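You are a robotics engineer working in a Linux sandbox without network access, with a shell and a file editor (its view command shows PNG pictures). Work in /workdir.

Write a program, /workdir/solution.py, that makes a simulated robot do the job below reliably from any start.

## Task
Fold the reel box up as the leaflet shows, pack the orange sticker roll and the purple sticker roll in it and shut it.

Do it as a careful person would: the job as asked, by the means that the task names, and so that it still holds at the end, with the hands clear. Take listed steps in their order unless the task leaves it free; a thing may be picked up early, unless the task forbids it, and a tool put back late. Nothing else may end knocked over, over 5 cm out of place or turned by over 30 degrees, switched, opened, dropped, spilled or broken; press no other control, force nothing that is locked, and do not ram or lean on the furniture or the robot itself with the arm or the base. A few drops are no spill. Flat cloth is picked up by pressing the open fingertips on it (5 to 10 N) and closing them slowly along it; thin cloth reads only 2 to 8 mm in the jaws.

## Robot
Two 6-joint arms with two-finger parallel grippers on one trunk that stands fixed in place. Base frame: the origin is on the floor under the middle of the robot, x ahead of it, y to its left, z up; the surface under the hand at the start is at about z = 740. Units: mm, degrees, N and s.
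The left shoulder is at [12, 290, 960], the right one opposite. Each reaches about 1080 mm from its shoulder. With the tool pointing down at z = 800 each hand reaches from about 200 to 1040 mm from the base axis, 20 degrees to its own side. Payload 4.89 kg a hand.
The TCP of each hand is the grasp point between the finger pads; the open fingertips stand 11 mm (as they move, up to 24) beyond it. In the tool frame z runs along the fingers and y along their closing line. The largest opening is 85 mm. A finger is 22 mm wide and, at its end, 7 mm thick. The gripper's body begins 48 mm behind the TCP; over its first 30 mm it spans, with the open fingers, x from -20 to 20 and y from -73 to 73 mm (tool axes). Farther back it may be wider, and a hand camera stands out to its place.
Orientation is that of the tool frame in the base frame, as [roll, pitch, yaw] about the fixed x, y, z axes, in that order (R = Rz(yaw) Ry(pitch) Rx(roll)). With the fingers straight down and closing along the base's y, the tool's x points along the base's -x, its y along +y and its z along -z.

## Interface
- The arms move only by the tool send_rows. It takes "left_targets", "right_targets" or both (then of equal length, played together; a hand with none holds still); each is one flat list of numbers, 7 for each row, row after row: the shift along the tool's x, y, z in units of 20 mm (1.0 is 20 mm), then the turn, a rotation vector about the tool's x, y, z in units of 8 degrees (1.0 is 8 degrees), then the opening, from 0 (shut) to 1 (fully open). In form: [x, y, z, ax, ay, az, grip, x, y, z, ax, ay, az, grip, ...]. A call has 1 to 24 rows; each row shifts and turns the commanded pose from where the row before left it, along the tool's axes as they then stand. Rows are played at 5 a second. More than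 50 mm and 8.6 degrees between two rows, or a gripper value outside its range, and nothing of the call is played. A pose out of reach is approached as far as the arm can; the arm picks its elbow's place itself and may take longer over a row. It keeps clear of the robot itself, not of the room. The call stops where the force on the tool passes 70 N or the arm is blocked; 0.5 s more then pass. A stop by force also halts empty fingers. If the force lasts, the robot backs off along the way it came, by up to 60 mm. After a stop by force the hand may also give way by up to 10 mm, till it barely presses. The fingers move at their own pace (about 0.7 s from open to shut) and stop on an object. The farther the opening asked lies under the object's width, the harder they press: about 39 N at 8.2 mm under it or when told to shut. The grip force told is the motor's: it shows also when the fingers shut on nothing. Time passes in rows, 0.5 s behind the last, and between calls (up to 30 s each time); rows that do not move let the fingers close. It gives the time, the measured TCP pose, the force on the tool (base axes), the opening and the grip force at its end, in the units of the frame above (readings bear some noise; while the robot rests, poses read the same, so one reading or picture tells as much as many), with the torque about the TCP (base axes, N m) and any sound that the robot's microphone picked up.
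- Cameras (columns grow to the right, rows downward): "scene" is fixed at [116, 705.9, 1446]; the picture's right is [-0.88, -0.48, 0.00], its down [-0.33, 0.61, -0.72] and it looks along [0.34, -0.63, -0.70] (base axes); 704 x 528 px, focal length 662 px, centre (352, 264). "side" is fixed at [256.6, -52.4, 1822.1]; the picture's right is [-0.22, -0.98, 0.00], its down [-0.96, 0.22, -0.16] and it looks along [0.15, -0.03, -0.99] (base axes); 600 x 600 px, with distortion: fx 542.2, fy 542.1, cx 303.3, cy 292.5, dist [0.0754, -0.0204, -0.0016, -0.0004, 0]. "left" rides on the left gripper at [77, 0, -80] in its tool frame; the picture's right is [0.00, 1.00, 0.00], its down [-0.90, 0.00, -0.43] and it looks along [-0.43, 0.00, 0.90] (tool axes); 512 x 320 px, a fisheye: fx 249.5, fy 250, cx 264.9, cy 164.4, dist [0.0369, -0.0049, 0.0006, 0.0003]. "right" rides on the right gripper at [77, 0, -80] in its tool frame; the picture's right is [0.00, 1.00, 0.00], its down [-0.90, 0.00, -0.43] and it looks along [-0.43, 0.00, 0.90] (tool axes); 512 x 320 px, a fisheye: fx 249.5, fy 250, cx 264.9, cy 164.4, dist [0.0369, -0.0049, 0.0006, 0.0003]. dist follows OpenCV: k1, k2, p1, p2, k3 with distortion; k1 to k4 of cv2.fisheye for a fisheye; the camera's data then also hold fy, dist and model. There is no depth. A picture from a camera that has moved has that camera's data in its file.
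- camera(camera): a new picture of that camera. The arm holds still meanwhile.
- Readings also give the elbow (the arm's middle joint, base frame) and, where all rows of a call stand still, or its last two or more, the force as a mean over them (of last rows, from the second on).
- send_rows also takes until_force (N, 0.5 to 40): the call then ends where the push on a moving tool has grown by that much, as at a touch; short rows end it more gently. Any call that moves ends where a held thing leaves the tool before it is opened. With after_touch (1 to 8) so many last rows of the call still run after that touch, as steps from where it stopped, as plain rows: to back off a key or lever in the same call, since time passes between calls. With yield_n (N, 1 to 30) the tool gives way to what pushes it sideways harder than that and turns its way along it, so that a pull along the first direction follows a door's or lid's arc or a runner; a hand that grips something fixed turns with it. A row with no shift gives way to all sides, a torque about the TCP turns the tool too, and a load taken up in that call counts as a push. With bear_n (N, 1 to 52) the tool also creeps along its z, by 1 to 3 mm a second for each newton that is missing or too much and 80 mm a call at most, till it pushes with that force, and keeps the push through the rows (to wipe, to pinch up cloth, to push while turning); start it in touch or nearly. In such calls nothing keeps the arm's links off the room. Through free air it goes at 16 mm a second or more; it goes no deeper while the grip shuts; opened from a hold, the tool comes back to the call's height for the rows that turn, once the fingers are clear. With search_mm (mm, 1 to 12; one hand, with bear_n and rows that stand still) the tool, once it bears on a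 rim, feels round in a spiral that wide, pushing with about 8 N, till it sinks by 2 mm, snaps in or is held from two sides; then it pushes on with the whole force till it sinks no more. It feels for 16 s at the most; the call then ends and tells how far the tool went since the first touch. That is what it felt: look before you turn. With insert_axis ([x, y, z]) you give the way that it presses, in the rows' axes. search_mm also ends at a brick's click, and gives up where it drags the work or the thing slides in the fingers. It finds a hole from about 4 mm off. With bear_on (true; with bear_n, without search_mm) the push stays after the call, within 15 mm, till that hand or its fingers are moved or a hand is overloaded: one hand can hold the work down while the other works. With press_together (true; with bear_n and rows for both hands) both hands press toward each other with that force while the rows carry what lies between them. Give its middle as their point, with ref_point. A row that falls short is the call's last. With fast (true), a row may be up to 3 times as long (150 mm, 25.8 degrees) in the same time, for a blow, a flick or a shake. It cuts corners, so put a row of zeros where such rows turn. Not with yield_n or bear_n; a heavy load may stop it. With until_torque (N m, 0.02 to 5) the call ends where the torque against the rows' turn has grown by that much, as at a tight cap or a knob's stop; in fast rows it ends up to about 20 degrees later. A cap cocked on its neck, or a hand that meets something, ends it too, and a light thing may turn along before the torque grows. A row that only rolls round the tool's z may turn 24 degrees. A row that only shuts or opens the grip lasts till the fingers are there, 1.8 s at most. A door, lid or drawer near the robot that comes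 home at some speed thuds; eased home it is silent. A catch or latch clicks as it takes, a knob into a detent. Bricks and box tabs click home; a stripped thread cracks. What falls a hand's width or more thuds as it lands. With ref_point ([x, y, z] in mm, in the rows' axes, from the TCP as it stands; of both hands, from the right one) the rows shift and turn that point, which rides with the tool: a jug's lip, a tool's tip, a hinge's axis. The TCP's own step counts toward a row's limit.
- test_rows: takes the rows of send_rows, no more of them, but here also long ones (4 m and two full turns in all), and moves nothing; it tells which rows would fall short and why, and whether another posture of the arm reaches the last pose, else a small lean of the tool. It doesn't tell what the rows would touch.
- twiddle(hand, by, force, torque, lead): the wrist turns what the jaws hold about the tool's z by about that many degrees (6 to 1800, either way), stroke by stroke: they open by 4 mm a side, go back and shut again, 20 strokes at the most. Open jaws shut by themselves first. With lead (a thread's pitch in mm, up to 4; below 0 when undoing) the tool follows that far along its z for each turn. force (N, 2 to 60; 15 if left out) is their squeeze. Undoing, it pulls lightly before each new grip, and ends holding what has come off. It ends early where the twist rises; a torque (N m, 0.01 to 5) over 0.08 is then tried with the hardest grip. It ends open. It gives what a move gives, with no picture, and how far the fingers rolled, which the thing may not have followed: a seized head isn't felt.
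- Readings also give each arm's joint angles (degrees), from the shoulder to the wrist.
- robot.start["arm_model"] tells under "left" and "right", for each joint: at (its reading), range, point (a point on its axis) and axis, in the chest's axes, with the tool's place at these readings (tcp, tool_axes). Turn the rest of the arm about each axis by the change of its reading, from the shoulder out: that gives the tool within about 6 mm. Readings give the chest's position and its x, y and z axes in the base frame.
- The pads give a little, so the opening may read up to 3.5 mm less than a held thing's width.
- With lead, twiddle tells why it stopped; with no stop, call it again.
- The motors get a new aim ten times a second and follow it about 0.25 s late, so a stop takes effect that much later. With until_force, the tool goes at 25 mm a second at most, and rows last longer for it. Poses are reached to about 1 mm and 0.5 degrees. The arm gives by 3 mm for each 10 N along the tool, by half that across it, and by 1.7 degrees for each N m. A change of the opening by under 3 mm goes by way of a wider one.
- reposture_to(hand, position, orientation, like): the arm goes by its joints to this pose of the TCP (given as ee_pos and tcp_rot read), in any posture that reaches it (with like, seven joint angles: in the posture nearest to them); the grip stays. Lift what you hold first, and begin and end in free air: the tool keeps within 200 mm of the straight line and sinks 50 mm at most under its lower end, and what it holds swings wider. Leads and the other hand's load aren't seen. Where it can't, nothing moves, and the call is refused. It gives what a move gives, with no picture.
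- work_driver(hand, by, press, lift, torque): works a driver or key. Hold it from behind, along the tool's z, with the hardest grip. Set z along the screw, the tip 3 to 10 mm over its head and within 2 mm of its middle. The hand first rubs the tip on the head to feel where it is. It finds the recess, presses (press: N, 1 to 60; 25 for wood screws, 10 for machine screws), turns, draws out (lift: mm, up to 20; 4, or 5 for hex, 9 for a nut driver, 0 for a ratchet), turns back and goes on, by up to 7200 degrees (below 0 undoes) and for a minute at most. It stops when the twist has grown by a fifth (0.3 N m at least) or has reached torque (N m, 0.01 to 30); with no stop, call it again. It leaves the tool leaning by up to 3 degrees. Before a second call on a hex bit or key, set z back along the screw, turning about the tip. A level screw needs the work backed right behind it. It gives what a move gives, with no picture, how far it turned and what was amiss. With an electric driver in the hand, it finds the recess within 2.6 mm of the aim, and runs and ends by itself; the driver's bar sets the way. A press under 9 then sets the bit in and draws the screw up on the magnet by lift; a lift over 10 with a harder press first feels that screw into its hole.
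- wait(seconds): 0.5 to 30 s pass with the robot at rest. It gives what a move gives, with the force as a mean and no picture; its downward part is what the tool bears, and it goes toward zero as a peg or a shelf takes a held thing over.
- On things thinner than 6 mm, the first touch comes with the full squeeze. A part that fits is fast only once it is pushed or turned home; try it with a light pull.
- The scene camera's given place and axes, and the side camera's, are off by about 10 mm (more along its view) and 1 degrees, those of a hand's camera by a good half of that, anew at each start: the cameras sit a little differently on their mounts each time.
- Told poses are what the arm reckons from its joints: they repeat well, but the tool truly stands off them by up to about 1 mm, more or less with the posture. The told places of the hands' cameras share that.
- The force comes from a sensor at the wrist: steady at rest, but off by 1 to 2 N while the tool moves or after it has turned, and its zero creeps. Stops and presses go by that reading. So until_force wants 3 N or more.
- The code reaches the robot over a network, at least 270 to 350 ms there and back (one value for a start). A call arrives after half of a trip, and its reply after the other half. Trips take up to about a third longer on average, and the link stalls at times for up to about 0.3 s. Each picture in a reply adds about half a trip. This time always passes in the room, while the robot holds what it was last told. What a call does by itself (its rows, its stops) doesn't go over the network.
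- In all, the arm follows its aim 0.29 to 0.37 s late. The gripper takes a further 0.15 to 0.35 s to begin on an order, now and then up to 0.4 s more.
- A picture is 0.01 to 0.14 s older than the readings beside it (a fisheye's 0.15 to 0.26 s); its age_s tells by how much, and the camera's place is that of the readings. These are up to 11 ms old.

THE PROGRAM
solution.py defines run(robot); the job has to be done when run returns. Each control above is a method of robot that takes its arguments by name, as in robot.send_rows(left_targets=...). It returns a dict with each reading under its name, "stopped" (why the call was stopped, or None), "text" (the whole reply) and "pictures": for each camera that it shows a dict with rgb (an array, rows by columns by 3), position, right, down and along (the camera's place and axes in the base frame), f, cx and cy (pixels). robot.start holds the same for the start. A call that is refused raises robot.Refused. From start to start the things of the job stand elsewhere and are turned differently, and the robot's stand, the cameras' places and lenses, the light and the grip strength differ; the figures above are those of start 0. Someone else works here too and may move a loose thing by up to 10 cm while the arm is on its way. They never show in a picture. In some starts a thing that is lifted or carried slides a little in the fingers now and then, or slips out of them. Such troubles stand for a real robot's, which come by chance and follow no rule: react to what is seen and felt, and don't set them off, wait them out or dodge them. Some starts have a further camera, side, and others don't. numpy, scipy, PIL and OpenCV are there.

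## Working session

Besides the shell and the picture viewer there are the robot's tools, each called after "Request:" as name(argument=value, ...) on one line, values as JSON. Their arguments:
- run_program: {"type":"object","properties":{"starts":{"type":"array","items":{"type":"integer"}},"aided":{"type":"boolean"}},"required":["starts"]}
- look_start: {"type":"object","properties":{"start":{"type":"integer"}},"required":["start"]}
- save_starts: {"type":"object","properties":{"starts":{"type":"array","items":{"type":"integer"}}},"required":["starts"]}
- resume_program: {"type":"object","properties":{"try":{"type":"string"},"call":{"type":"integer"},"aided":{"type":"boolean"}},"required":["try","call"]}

Start 0 reads:
t: 0.0
left_ee_pos: [551.9, 96.7, 996.8]
left_tcp_rot: [-180.0, 0.0, -180.0]
left_force: [0.0, 0.0, 0.0]
left_moment: [0.0, 0.0, 0.0]
left_grip_width: 85.1
left_grasp_force: 0.1
left_joint angles: [20.2, 14.3, 0.0, 95.6, 109.8, 90.0, 20.2]
left_elbow: [155.9, 377.2, 1372.0]
right_ee_pos: [528.6, -372.6, 1079.4]
right_tcp_rot: [-179.8, 0.1, -179.9]
right_force: [0.0, 0.0, 0.0]
right_moment: [0.0, 0.0, 0.0]
right_grip_width: 85.1
right_grasp_force: 0.0
right_joint angles: [-10.7, -4.9, 0.0, 104.0, 99.2, 90.2, -10.7]
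right_elbow: [26.0, -405.9, 1382.9]
chest position: [0.2, -0.0, 960.0]
chest axes: [[1.0, 0.0004, 0.0], [-0.0004, 1.0, 0.0], [0.0, 0.0, 1.0]]
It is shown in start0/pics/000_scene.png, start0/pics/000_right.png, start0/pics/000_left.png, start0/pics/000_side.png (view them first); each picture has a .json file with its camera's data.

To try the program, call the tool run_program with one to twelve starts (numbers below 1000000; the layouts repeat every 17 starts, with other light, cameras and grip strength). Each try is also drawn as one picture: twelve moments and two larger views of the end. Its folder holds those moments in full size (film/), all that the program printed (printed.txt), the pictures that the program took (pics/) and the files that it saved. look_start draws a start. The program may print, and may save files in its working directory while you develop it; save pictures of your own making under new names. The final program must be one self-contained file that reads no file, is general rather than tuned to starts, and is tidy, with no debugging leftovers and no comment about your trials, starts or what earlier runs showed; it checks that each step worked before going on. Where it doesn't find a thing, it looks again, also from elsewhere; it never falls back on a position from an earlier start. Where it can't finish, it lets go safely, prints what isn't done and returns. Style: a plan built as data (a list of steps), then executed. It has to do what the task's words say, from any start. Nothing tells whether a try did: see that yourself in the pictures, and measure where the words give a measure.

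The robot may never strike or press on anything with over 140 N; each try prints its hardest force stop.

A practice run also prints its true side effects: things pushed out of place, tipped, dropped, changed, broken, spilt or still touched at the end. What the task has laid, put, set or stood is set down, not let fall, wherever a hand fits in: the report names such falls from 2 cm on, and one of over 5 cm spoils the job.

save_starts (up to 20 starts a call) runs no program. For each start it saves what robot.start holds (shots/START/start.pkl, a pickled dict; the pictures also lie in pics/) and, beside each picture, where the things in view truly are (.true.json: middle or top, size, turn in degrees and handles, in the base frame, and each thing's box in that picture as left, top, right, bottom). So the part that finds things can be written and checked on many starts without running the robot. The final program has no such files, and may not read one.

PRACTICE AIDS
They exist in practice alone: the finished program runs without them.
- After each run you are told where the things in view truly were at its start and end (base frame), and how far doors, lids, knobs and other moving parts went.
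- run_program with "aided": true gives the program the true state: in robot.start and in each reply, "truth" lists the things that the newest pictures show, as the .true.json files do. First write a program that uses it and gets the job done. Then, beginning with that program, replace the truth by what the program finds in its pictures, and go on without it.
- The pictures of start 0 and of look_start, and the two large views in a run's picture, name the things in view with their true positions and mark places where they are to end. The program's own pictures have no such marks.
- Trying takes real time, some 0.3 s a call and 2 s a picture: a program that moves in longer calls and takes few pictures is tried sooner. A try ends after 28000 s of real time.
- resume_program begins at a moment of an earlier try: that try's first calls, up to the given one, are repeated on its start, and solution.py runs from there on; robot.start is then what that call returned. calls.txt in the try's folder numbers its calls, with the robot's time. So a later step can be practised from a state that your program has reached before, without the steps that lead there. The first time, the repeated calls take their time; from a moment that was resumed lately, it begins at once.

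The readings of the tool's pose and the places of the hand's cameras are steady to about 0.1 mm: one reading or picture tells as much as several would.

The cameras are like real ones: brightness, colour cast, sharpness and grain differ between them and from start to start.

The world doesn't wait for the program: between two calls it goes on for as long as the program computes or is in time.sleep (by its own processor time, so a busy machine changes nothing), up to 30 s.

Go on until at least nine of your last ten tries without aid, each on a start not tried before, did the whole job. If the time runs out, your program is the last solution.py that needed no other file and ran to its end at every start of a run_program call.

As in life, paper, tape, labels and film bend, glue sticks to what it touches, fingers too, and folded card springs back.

```bash
cd /workdir; ls -laR . | head -50; cat start0/pics/*.json; nproc; free -g; python3 -V
```

```text
.:
total 16
drwxr-xr-x  4 agent agent 4096 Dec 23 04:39 .
drwxr-xr-x 22 root  root  4096 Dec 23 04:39 ..
drwxr-xr-x  2 agent agent 4096 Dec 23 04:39 pics
drwxr-xr-x  3 agent agent 4096 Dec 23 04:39 start0

./pics:
total 8
drwxr-xr-x 2 agent agent 4096 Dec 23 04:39 .
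drwxr-xr-x 4 agent agent 4096 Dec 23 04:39 ..

./start0:
total 12
drwxr-xr-x 3 agent agent 4096 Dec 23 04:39 .
drwxr-xr-x 4 agent agent 4096 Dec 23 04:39 ..
drwxr-xr-x 2 agent agent 4096 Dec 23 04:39 pics

./start0/pics:
total 1560
drwxr-xr-x 2 agent agent   4096 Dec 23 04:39 .
drwxr-xr-x 3 agent agent   4096 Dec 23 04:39 ..
-rw-r--r-- 1 agent agent    267 Jan  1  1970 000_left.json
-rw-r--r-- 1 agent agent 247532 Jan  1  1970 000_left.png
-rw-r--r-- 1 agent agent    272 Jan  1  1970 000_right.json
-rw-r--r-- 1 agent agent 254250 Jan  1  1970 000_right.png
-rw-r--r-- 1 agent agent    195 Jan  1  1970 000_scene.json
-rw-r--r-- 1 agent agent 534393 Jan  1  1970 000_scene.png
-rw-r--r-- 1 agent agent    276 Jan  1  1970 000_side.json
-rw-r--r-- 1 agent agent 524958 Jan  1  1970 000_side.png
{"position": [475.5, 95.9, 1078.0], "right": [-0.0014, 1.0, -0.0006], "down": [0.9031, 0.0015, 0.4294], "along": [0.4294, -0.0, -0.9031], "f": 249.5, "cx": 264.9, "cy": 164.4, "fy": 250.0, "dist": [0.0369, -0.0049, 0.0006, 0.0003], "model": "fisheye", "age_s": 0.169}{"position": [451.1, -371.8, 1159.5], "right": [-0.0022, 1.0, -0.0037], "down": [0.9024, 0.0036, 0.4308], "along": [0.4308, -0.0023, -0.9024], "f": 249.5, "cx": 264.9, "cy": 164.4, "fy": 250.0, "dist": [0.0369, -0.0049, 0.0006, 0.0003], "model": "fisheye", "age_s": 0.196}{"position": [116.0, 705.9, 1446.0], "right": [-0.8793, -0.4763, 0.0], "down": [-0.3323, 0.6134, -0.7164], "along": [0.3412, -0.63, -0.6976], "f": 661.8, "cx": 352.0, "cy": 264.0, "age_s": 0.033}{"position": [256.6, -52.4, 1822.1], "right": [-0.2214, -0.9752, 0.0], "down": [-0.963, 0.2186, -0.1577], "along": [0.1538, -0.0349, -0.9875], "f": 542.2, "cx": 303.3, "cy": 292.5, "fy": 542.1, "dist": [0.0754, -0.0204, -0.0016, -0.0004, 0], "model": "radial", "age_s":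 0.036}2
               total        used        free      shared  buff/cache   available
Mem:               3           0           3           0           0           3
Swap:              0           0           0
Python 3.13.15
```

View /workdir/start0/pics/000_scene.png

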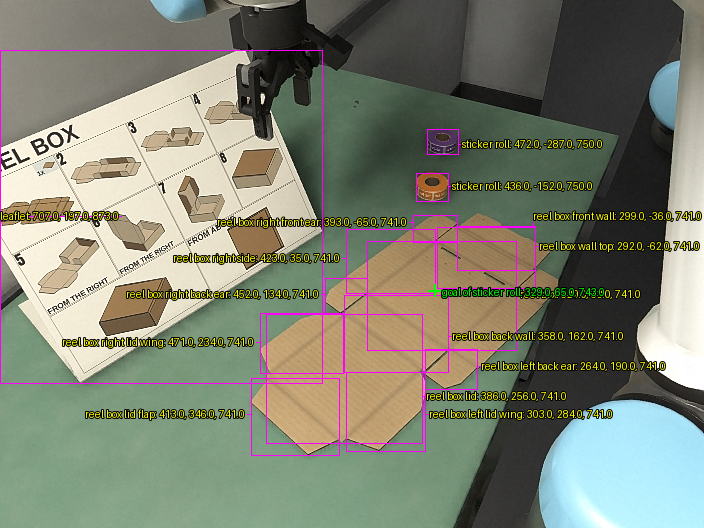

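View /workdir/start0/pics/000_side.png

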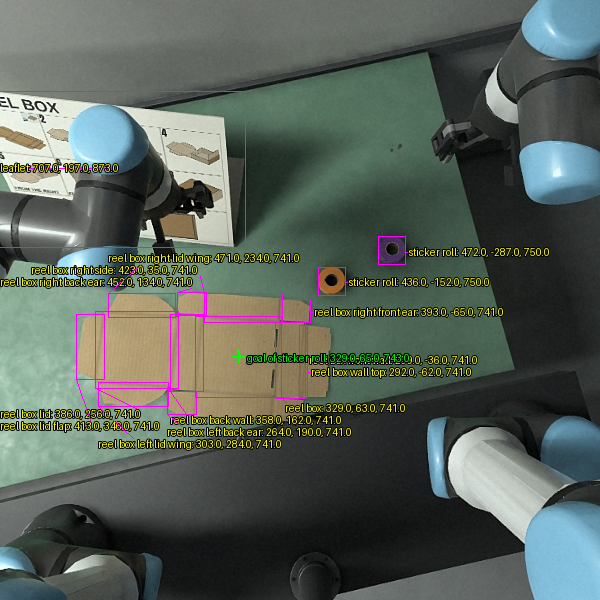

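View /workdir/start0/pics/000_left.png

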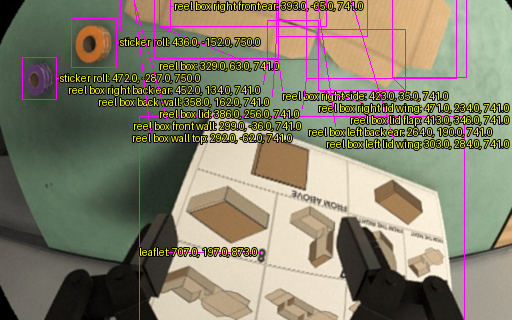

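View /workdir/start0/pics/000_right.png

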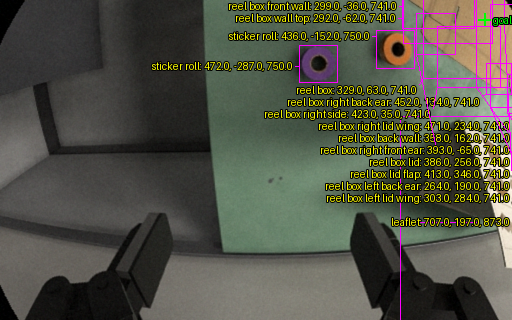

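Request:
save_starts(starts=[0,1,2,3,4,5,6,7,8,9,10,11,12,13,14,15,16])

```text
shots/0: start.pkl, pics/000_scene.true.json, pics/000_right.true.json, pics/000_left.true.json, pics/000_side.true.json
shots/1: start.pkl, pics/000_scene.true.json, pics/000_right.true.json, pics/000_left.true.json, pics/000_side.true.json
shots/2: start.pkl, pics/000_scene.true.json, pics/000_right.true.json, pics/000_left.true.json, pics/000_side.true.json
shots/3: start.pkl, pics/000_scene.true.json, pics/000_right.true.json, pics/000_left.true.json, pics/000_side.true.json
shots/4: start.pkl, pics/000_scene.true.json, pics/000_right.true.json, pics/000_left.true.json, pics/000_side.true.json
shots/5: start.pkl, pics/000_scene.true.json, pics/000_right.true.json, pics/000_left.true.json, pics/000_side.true.json
shots/6: start.pkl, pics/000_scene.true.json, pics/000_right.true.json, pics/000_left.true.json, pics/000_side.true.json
shots/7: start.pkl, pics/000_scene.true.json, pics/000_right.true.json, pics/000_left.true.json, pics/000_side.true.json
shots/8: start.pkl, pics/000_scene.true.json, pics/000_right.true.json, pics/000_left.true.json, pics/000_side.true.json
shots/9: start.pkl, pics/000_scene.true.json, pics/000_right.true.json, pics/000_left.true.json, pics/000_side.true.json
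shots/10: start.pkl, pics/000_scene.true.json, pics/000_right.true.json, pics/000_left.true.json, pics/000_side.true.json
shots/11: start.pkl, pics/000_scene.true.json, pics/000_right.true.json, pics/000_left.true.json, pics/000_side.true.json
shots/12: start.pkl, pics/000_scene.true.json, pics/000_right.true.json, pics/000_left.true.json, pics/000_side.true.json
shots/13: start.pkl, pics/000_scene.true.json, pics/000_right.true.json, pics/000_left.true.json, pics/000_side.true.json
shots/14: start.pkl, pics/000_scene.true.json, pics/000_right.true.json, pics/000_left.true.json, pics/000_side.true.json
shots/15: start.pkl, pics/000_scene.true.json, pics/000_right.true.json, pics/000_left.true.json, pics/000_side.true.json
shots/16: start.pkl, pics/000_scene.true.json, pics/000_right.true.json, pics/000_left.true.json, pics/000_side.true.json
```

```bash
cd /workdir; ls shots/0 shots/0/pics; cat shots/0/pics/000_scene.true.json; echo; python3 -c "
import pickle
s=pickle.load(open('shots/0/start.pkl','rb'))
for k,v in s.items():
    if k=='pictures':
        for c,p in v.items(): print(c,{a:(b if a!='rgb' else b.shape) for a,b in p.items()})
    else: print(k,v)
"; pip list 2>/dev/null
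```

```text
shots/0:
pics
start.pkl

shots/0/pics:
000_left.json
000_left.png
000_left.true.json
000_right.json
000_right.png
000_right.true.json
000_scene.json
000_scene.png
000_scene.true.json
000_side.json
000_side.png
000_side.true.json
{"time_s": 0.0, "things": [{"name": "reel box", "centre": [329.0, 63.0, 741.0], "size": [148.0, 158.0, 3.0], "yaw": -17.0, "tilt": 0, "foot_top_z": [740.0, 743.0], "box": [367, 241, 516, 350]}, {"name": "sticker roll", "centre": [436.0, -152.0, 750.0], "size": [54.0, 51.0, 20.0], "yaw": -94.0, "tilt": 0, "foot_top_z": [740.0, 760.0], "box": [416, 173, 448, 201]}, {"name": "reel box inside", "top": [329.0, 65.0, 743.0], "size": [121.0, 121.0], "yaw": -17.0}, {"name": "sticker roll", "centre": [472.0, -287.0, 750.0], "size": [54.0, 51.0, 20.0], "yaw": -150.0, "tilt": 0, "foot_top_z": [740.0, 760.0], "box": [427, 129, 458, 154]}, {"name": "leaflet", "centre": [707.0, 197.0, 873.0], "size": [420.0, 193.0, 265.0], "yaw": -108.0, "tilt": 0, "foot_top_z": [740.0, 1005.0], "box": [0, 50, 322, 383]}, {"name": "reel box right back ear", "centre": [452.0, 134.0, 741.0], "handles": [[454.0, 155.0, 741.0]], "moves": "turns", "axis": [0.96, -0.28, 0.0], "pivot": [445.0, 108.0, 741.0], "now": 0.0, "shut_open": [90.0, 0.0], "box": [325, 278, 367, 314]}, {"name": "reel box right side", "centre": [423.0, 35.0, 741.0], "moves": "turns", "axis": [-0.28, -0.96, 0.0], "pivot": [400.0, 42.0, 741.0], "now": -0.0, "shut_open": [90.0, 0.0], "box": [346, 229, 435, 293]}, {"name": "reel box right lid wing", "centre": [471.0, 234.0, 741.0], "handles": [[487.0, 241.0, 741.0]], "moves": "turns", "axis": [-0.28, -0.96, 0.0], "pivot": [453.0, 237.0, 741.0], "now": 0.0, "shut_open": [90.0, 0.0], "box": [260, 313, 343, 373]}, {"name": "reel box back wall", "centre": [358.0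, 162.0, 741.0], "moves": "turns", "axis": [0.96, -0.28, 0.0], "pivot": [351.0, 139.0, 741.0], "now": -0.0, "shut_open": [90.0, 0.0], "box": [344, 295, 448, 372]}, {"name": "reel box right front ear", "centre": [393.0, -65.0, 741.0], "handles": [[382.0, -86.0, 741.0]], "moves": "turns", "axis": [-0.96, 0.28, 0.0], "pivot": [402.0, -37.0, 741.0], "now": -0.0, "shut_open": [90.0, 0.0], "box": [413, 215, 457, 242]}, {"name": "reel box lid", "centre": [386.0, 256.0, 741.0], "moves": "turns", "axis": [0.96, -0.28, 0.0], "pivot": [365.0, 185.0, 741.0], "now": 0.0, "shut_open": [90.0, 0.0], "box": [266, 314, 422, 443]}, {"name": "reel box front wall", "centre": [299.0, -36.0, 741.0], "moves": "turns", "axis": [-0.96, 0.28, 0.0], "pivot": [306.0, -12.0, 741.0], "now": -0.0, "shut_open": [90.0, 0.0], "box": [437, 227, 535, 288]}, {"name": "reel box lid flap", "centre": [413.0, 346.0, 741.0], "handles": [[416.0, 358.0, 741.0]], "moves": "turns", "axis": [0.96, -0.28, 0.0], "pivot": [407.0, 327.0, 741.0], "now": 0.0, "shut_open": [90.0, 0.0], "box": [251, 378, 339, 455]}, {"name": "reel box left back ear", "centre": [264.0, 190.0, 741.0], "handles": [[279.0, 207.0, 741.0]], "moves": "turns", "axis": [0.96, -0.28, 0.0], "pivot": [256.0, 164.0, 741.0], "now": 0.0, "shut_open": [90.0, 0.0], "box": [425, 349, 477, 389]}, {"name": "reel box wall top", "centre": [292.0, -62.0, 741.0], "moves": "turns", "axis": [-0.96, 0.28, 0.0], "pivot": [293.0, -58.0, 741.0], "now": -0.0, "shut_open": [90.0, 0.0], "box": [457, 226, 535, 270]}, {"name": "reel box left lid wing", "centre": [303.0, 284.0, 741.0], "handles": [[293.0, 299.0, 741.0]], "moves": "turns", "axis": [0.28, 0.96, 0.0], "pivot": [320.0, 276.0, 741.0], "now": 0.0, "shut_open": [90.0, 0.0], "box": [346, 372, 425, 451]}]}
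stopped None
text t: 0.0
left_ee_pos: [551.9, 96.7, 996.8]
left_tcp_rot: [-180.0, 0.0, -180.0]
left_force: [0.0, 0.0, 0.0]
left_moment: [0.0, 0.0, 0.0]
left_grip_width: 85.1
left_grasp_force: 0.1
left_joint angles: [20.2, 14.3, 0.0, 95.6, 109.8, 90.0, 20.2]
left_elbow: [155.9, 377.2, 1372.0]
right_ee_pos: [528.6, -372.6, 1079.4]
right_tcp_rot: [-179.8, 0.1, -179.9]
right_force: [0.0, 0.0, 0.0]
right_moment: [0.0, 0.0, 0.0]
right_grip_width: 85.1
right_grasp_force: 0.0
right_joint angles: [-10.7, -4.9, 0.0, 104.0, 99.2, 90.2, -10.7]
right_elbow: [26.0, -405.9, 1382.9]
chest position: [0.2, -0.0, 960.0]
chest axes: [[1.0, 0.0004, 0.0], [-0.0004, 1.0, 0.0], [0.0, 0.0, 1.0]]
t 0.0
left_ee_pos [551.9, 96.7, 996.8]
left_tcp_rot [-180.0, 0.0, -180.0]
left_force [0.0, 0.0, 0.0]
left_moment [0.0, 0.0, 0.0]
left_grip_width 85.1
left_grasp_force 0.1
left_joint angles [20.2, 14.3, 0.0, 95.6, 109.8, 90.0, 20.2]
left_elbow [155.9, 377.2, 1372.0]
right_ee_pos [528.6, -372.6, 1079.4]
right_tcp_rot [-179.8, 0.1, -179.9]
right_force [0.0, 0.0, 0.0]
right_moment [0.0, 0.0, 0.0]
right_grip_width 85.1
right_grasp_force 0.0
right_joint angles [-10.7, -4.9, 0.0, 104.0, 99.2, 90.2, -10.7]
right_elbow [26.0, -405.9, 1382.9]
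chest position [0.2, -0.0, 960.0]
chest axes [[1.0, 0.0004, 0.0], [-0.0004, 1.0, 0.0], [0.0, 0.0, 1.0]]
scene {'position': array([ 116. ,  705.9, 1446. ]), 'right': array([-0.8793, -0.4763,  0.    ]), 'down': array([-0.3323,  0.6134, -0.7164]), 'along': array([ 0.3412, -0.63  , -0.6976]), 'f': 661.8, 'cx': 352.0, 'cy': 264.0, 'age_s': 0.033, 'rgb': (528, 704, 3)}
right {'position': array([ 451.1, -371.8, 1159.5]), 'right': array([-0.0022,  1.    , -0.0037]), 'down': array([0.9024, 0.0036, 0.4308]), 'along': array([ 0.4308, -0.0023, -0.9024]), 'f': 249.5, 'cx': 264.9, 'cy': 164.4, 'fy': 250.0, 'dist': array([ 0.0369, -0.0049,  0.0006,  0.0003]), 'model': 'fisheye', 'age_s': 0.196, 'rgb': (320, 512, 3)}
left {'position': array([ 475.5,   95.9, 1078. ]), 'right': array([-1.4e-03,  1.0e+00, -6.0e-04]), 'down': array([0.9031, 0.0015, 0.4294]), 'along': array([ 0.4294, -0.    , -0.9031]), 'f': 249.5, 'cx': 264.9, 'cy': 164.4, 'fy': 250.0, 'dist': array([ 0.0369, -0.0049,  0.0006,  0.0003]), 'model': 'fisheye', 'age_s': 0.169, 'rgb': (320, 512, 3)}
side {'position': array([ 256.6,  -52.4, 1822.1]), 'right': array([-0.2214, -0.9752,  0.    ]), 'down': array([-0.963 ,  0.2186, -0.1577]), 'along': array([ 0.1538, -0.0349, -0.9875]), 'f': 542.2, 'cx': 303.3, 'cy': 292.5, 'fy': 542.1, 'dist': array([ 0.0754, -0.0204, -0.0016, -0.0004,  0.    ]), 'model': 'radial', 'age_s': 0.036, 'rgb': (600, 600, 3)}
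arm_model {'left': {'at': [20.17, 14.26, 0.0, 95.57, 109.81, 89.98, 20.19], 'range': [[-170.0, 170.0], [-95.0, 112.0], [0.0, 0.0], [2.0, 164.0], [-66.0, 273.0], [-170.0, 170.0], [-175.0, 175.0]], 'point': [[60.0, 420.0, 0.0], [12.4, 290.5, 0.0], [12.4, 290.5, 0.0], [155.9, 377.3, 411.9], [502.0, 250.2, 278.9], [458.2, 130.9, 278.9], [552.0, 96.4, 178.8]], 'axis': [[0.0, 0.0, -1.0], [0.3449, 0.9387, 0.0], [0.0, 0.0, 0.0], [0.3449, 0.9387, 0.0], [-0.3449, -0.9387, 0.0], [0.9387, -0.3449, -0.0004], [0.0005, 0.0002, 1.0]], 'slides': [False, False, False, False, False, False, False], 'tcp': [551.9, 96.4, 36.8], 'tool_axes': [[-1.0, -0.0003, 0.0005], [-0.0003, 1.0, -0.0002], [-0.0005, -0.0002, -1.0]]}, 'right': {'at': [-10.69, -4.85, 0.0, 103.98, 99.22, 90.16, -10.75], 'range': [[-170.0, 170.0], [-95.0, 112.0], [0.0, 0.0], [2.0, 164.0], [-66.0, 273.0], [-170.0, 170.0], [-175.0, 175.0]], 'point': [[60.0, -420.0, 0.0], [85.6, -284.4, 0.0], [85.6, -284.4, 0.0], [26.0, -406.5, 423.5], [406.3, -478.3, 361.3], [429.9, -353.5, 361.3], [528.2, -372.3, 261.5]], 'axis': [[0.0, 0.0, 1.0], [0.1856, 0.9826, 0.0], [0.0, 0.0, 0.0], [0.1856, 0.9826, 0.0], [-0.1856, -0.9826, 0.0], [-0.9826, 0.1856, -0.0017], [0.0011, -0.0031, -1.0]], 'slides': [False, False, False, False, False, False, False], 'tcp': [528.4, -372.8, 119.4], 'tool_axes': [[-1.0, -0.0009, -0.0011], [-0.0009, 1.0, -0.0031], [0.0011, -0.0031, -1.0]]}}
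```

```bash
cd /workdir; cat > mont.py <<'E'
import sys
from PIL import Image, ImageDraw
def mont(files,out,cols,scale=1.0,labels=None):
    ims=[Image.open(f).convert('RGB') for f in files]
    ims=[i.resize((int(i.width*scale),int(i.height*scale)),Image.LANCZOS) for i in ims]
    w=max(i.width for i in ims);h=max(i.height for i in ims)
    rows=(len(ims)+cols-1)//cols
    M=Image.new('RGB',(w*cols,h*rows))
    d=ImageDraw.Draw(M)
    for k,i in enumerate(ims):
        M.paste(i,((k%cols)*w,(k//cols)*h))
        d.text(((k%cols)*w+3,(k//cols)*h+3),labels[k] if labels else files[k][-28:],fill=(255,255,0))
    M.save(out)
if __name__=='__main__':
    mont(sys.argv[4:],sys.argv[1],int(sys.argv[2]),float(sys.argv[3]))
E
python3 mont.py /tmp/a.png 3 0.9 $(for i in 0 1 2 3 4 5 6 7 8; do echo shots/$i/pics/000_scene.png; done)
python3 mont.py /tmp/b.png 3 0.9 $(for i in 9 10 11 12 13 14 15 16; do echo shots/$i/pics/000_scene.png; done)
python3 - <<'E'
import json,pickle,glob
for i in range(17):
    T={}
    rolls=set()
    for f in glob.glob(f'shots/{i}/pics/*.true.json'):
        for t in json.load(open(f))['things']:
            if t['name']=='sticker roll': rolls.add((tuple(t['centre']),tuple(t['size'])))
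            else: T[t['name']]=t
    s=pickle.load(open(f'shots/{i}/start.pkl','rb'))
    print(i,T['reel box']['centre'],T['reel box']['size'],T['reel box']['yaw'],'lid',T['reel box lid']['centre'],'leaf',T['leaflet']['centre'],T['leaflet']['yaw'],rolls, s['pictures']['scene']['position'],s['left_ee_pos'],s['right_ee_pos'],s['chest position'],[k for k in T if not k.startswith('reel')])
E
```

```text
0 [329.0, 63.0, 741.0] [148.0, 158.0, 3.0] -17.0 lid [386.0, 256.0, 741.0] leaf [707.0, 197.0, 873.0] -108.0 {((436.0, -152.0, 750.0), (54.0, 51.0, 20.0)), ((472.0, -287.0, 750.0), (54.0, 51.0, 20.0))} [ 116.   705.9 1446. ] [551.9, 96.7, 996.8] [528.6, -372.6, 1079.4] [0.2, -0.0, 960.0] ['leaflet']
1 [403.0, 109.0, 741.0] [148.0, 158.0, 3.0] 8.0 lid [374.0, 308.0, 741.0] leaf [753.0, 296.0, 873.0] -93.0 {((658.0, -12.0, 750.0), (54.0, 51.0, 20.0)), ((421.0, -157.0, 750.0), (54.0, 51.0, 20.0))} [  91.4  802.1 1337. ] [600.8, 279.5, 993.0] [629.4, -241.6, 1007.4] [0.0, 0.2, 960.1] ['leaflet']Traceback (most recent call last):
  File "<stdin>", line 10, in <module>
KeyError: 'leaflet'
```

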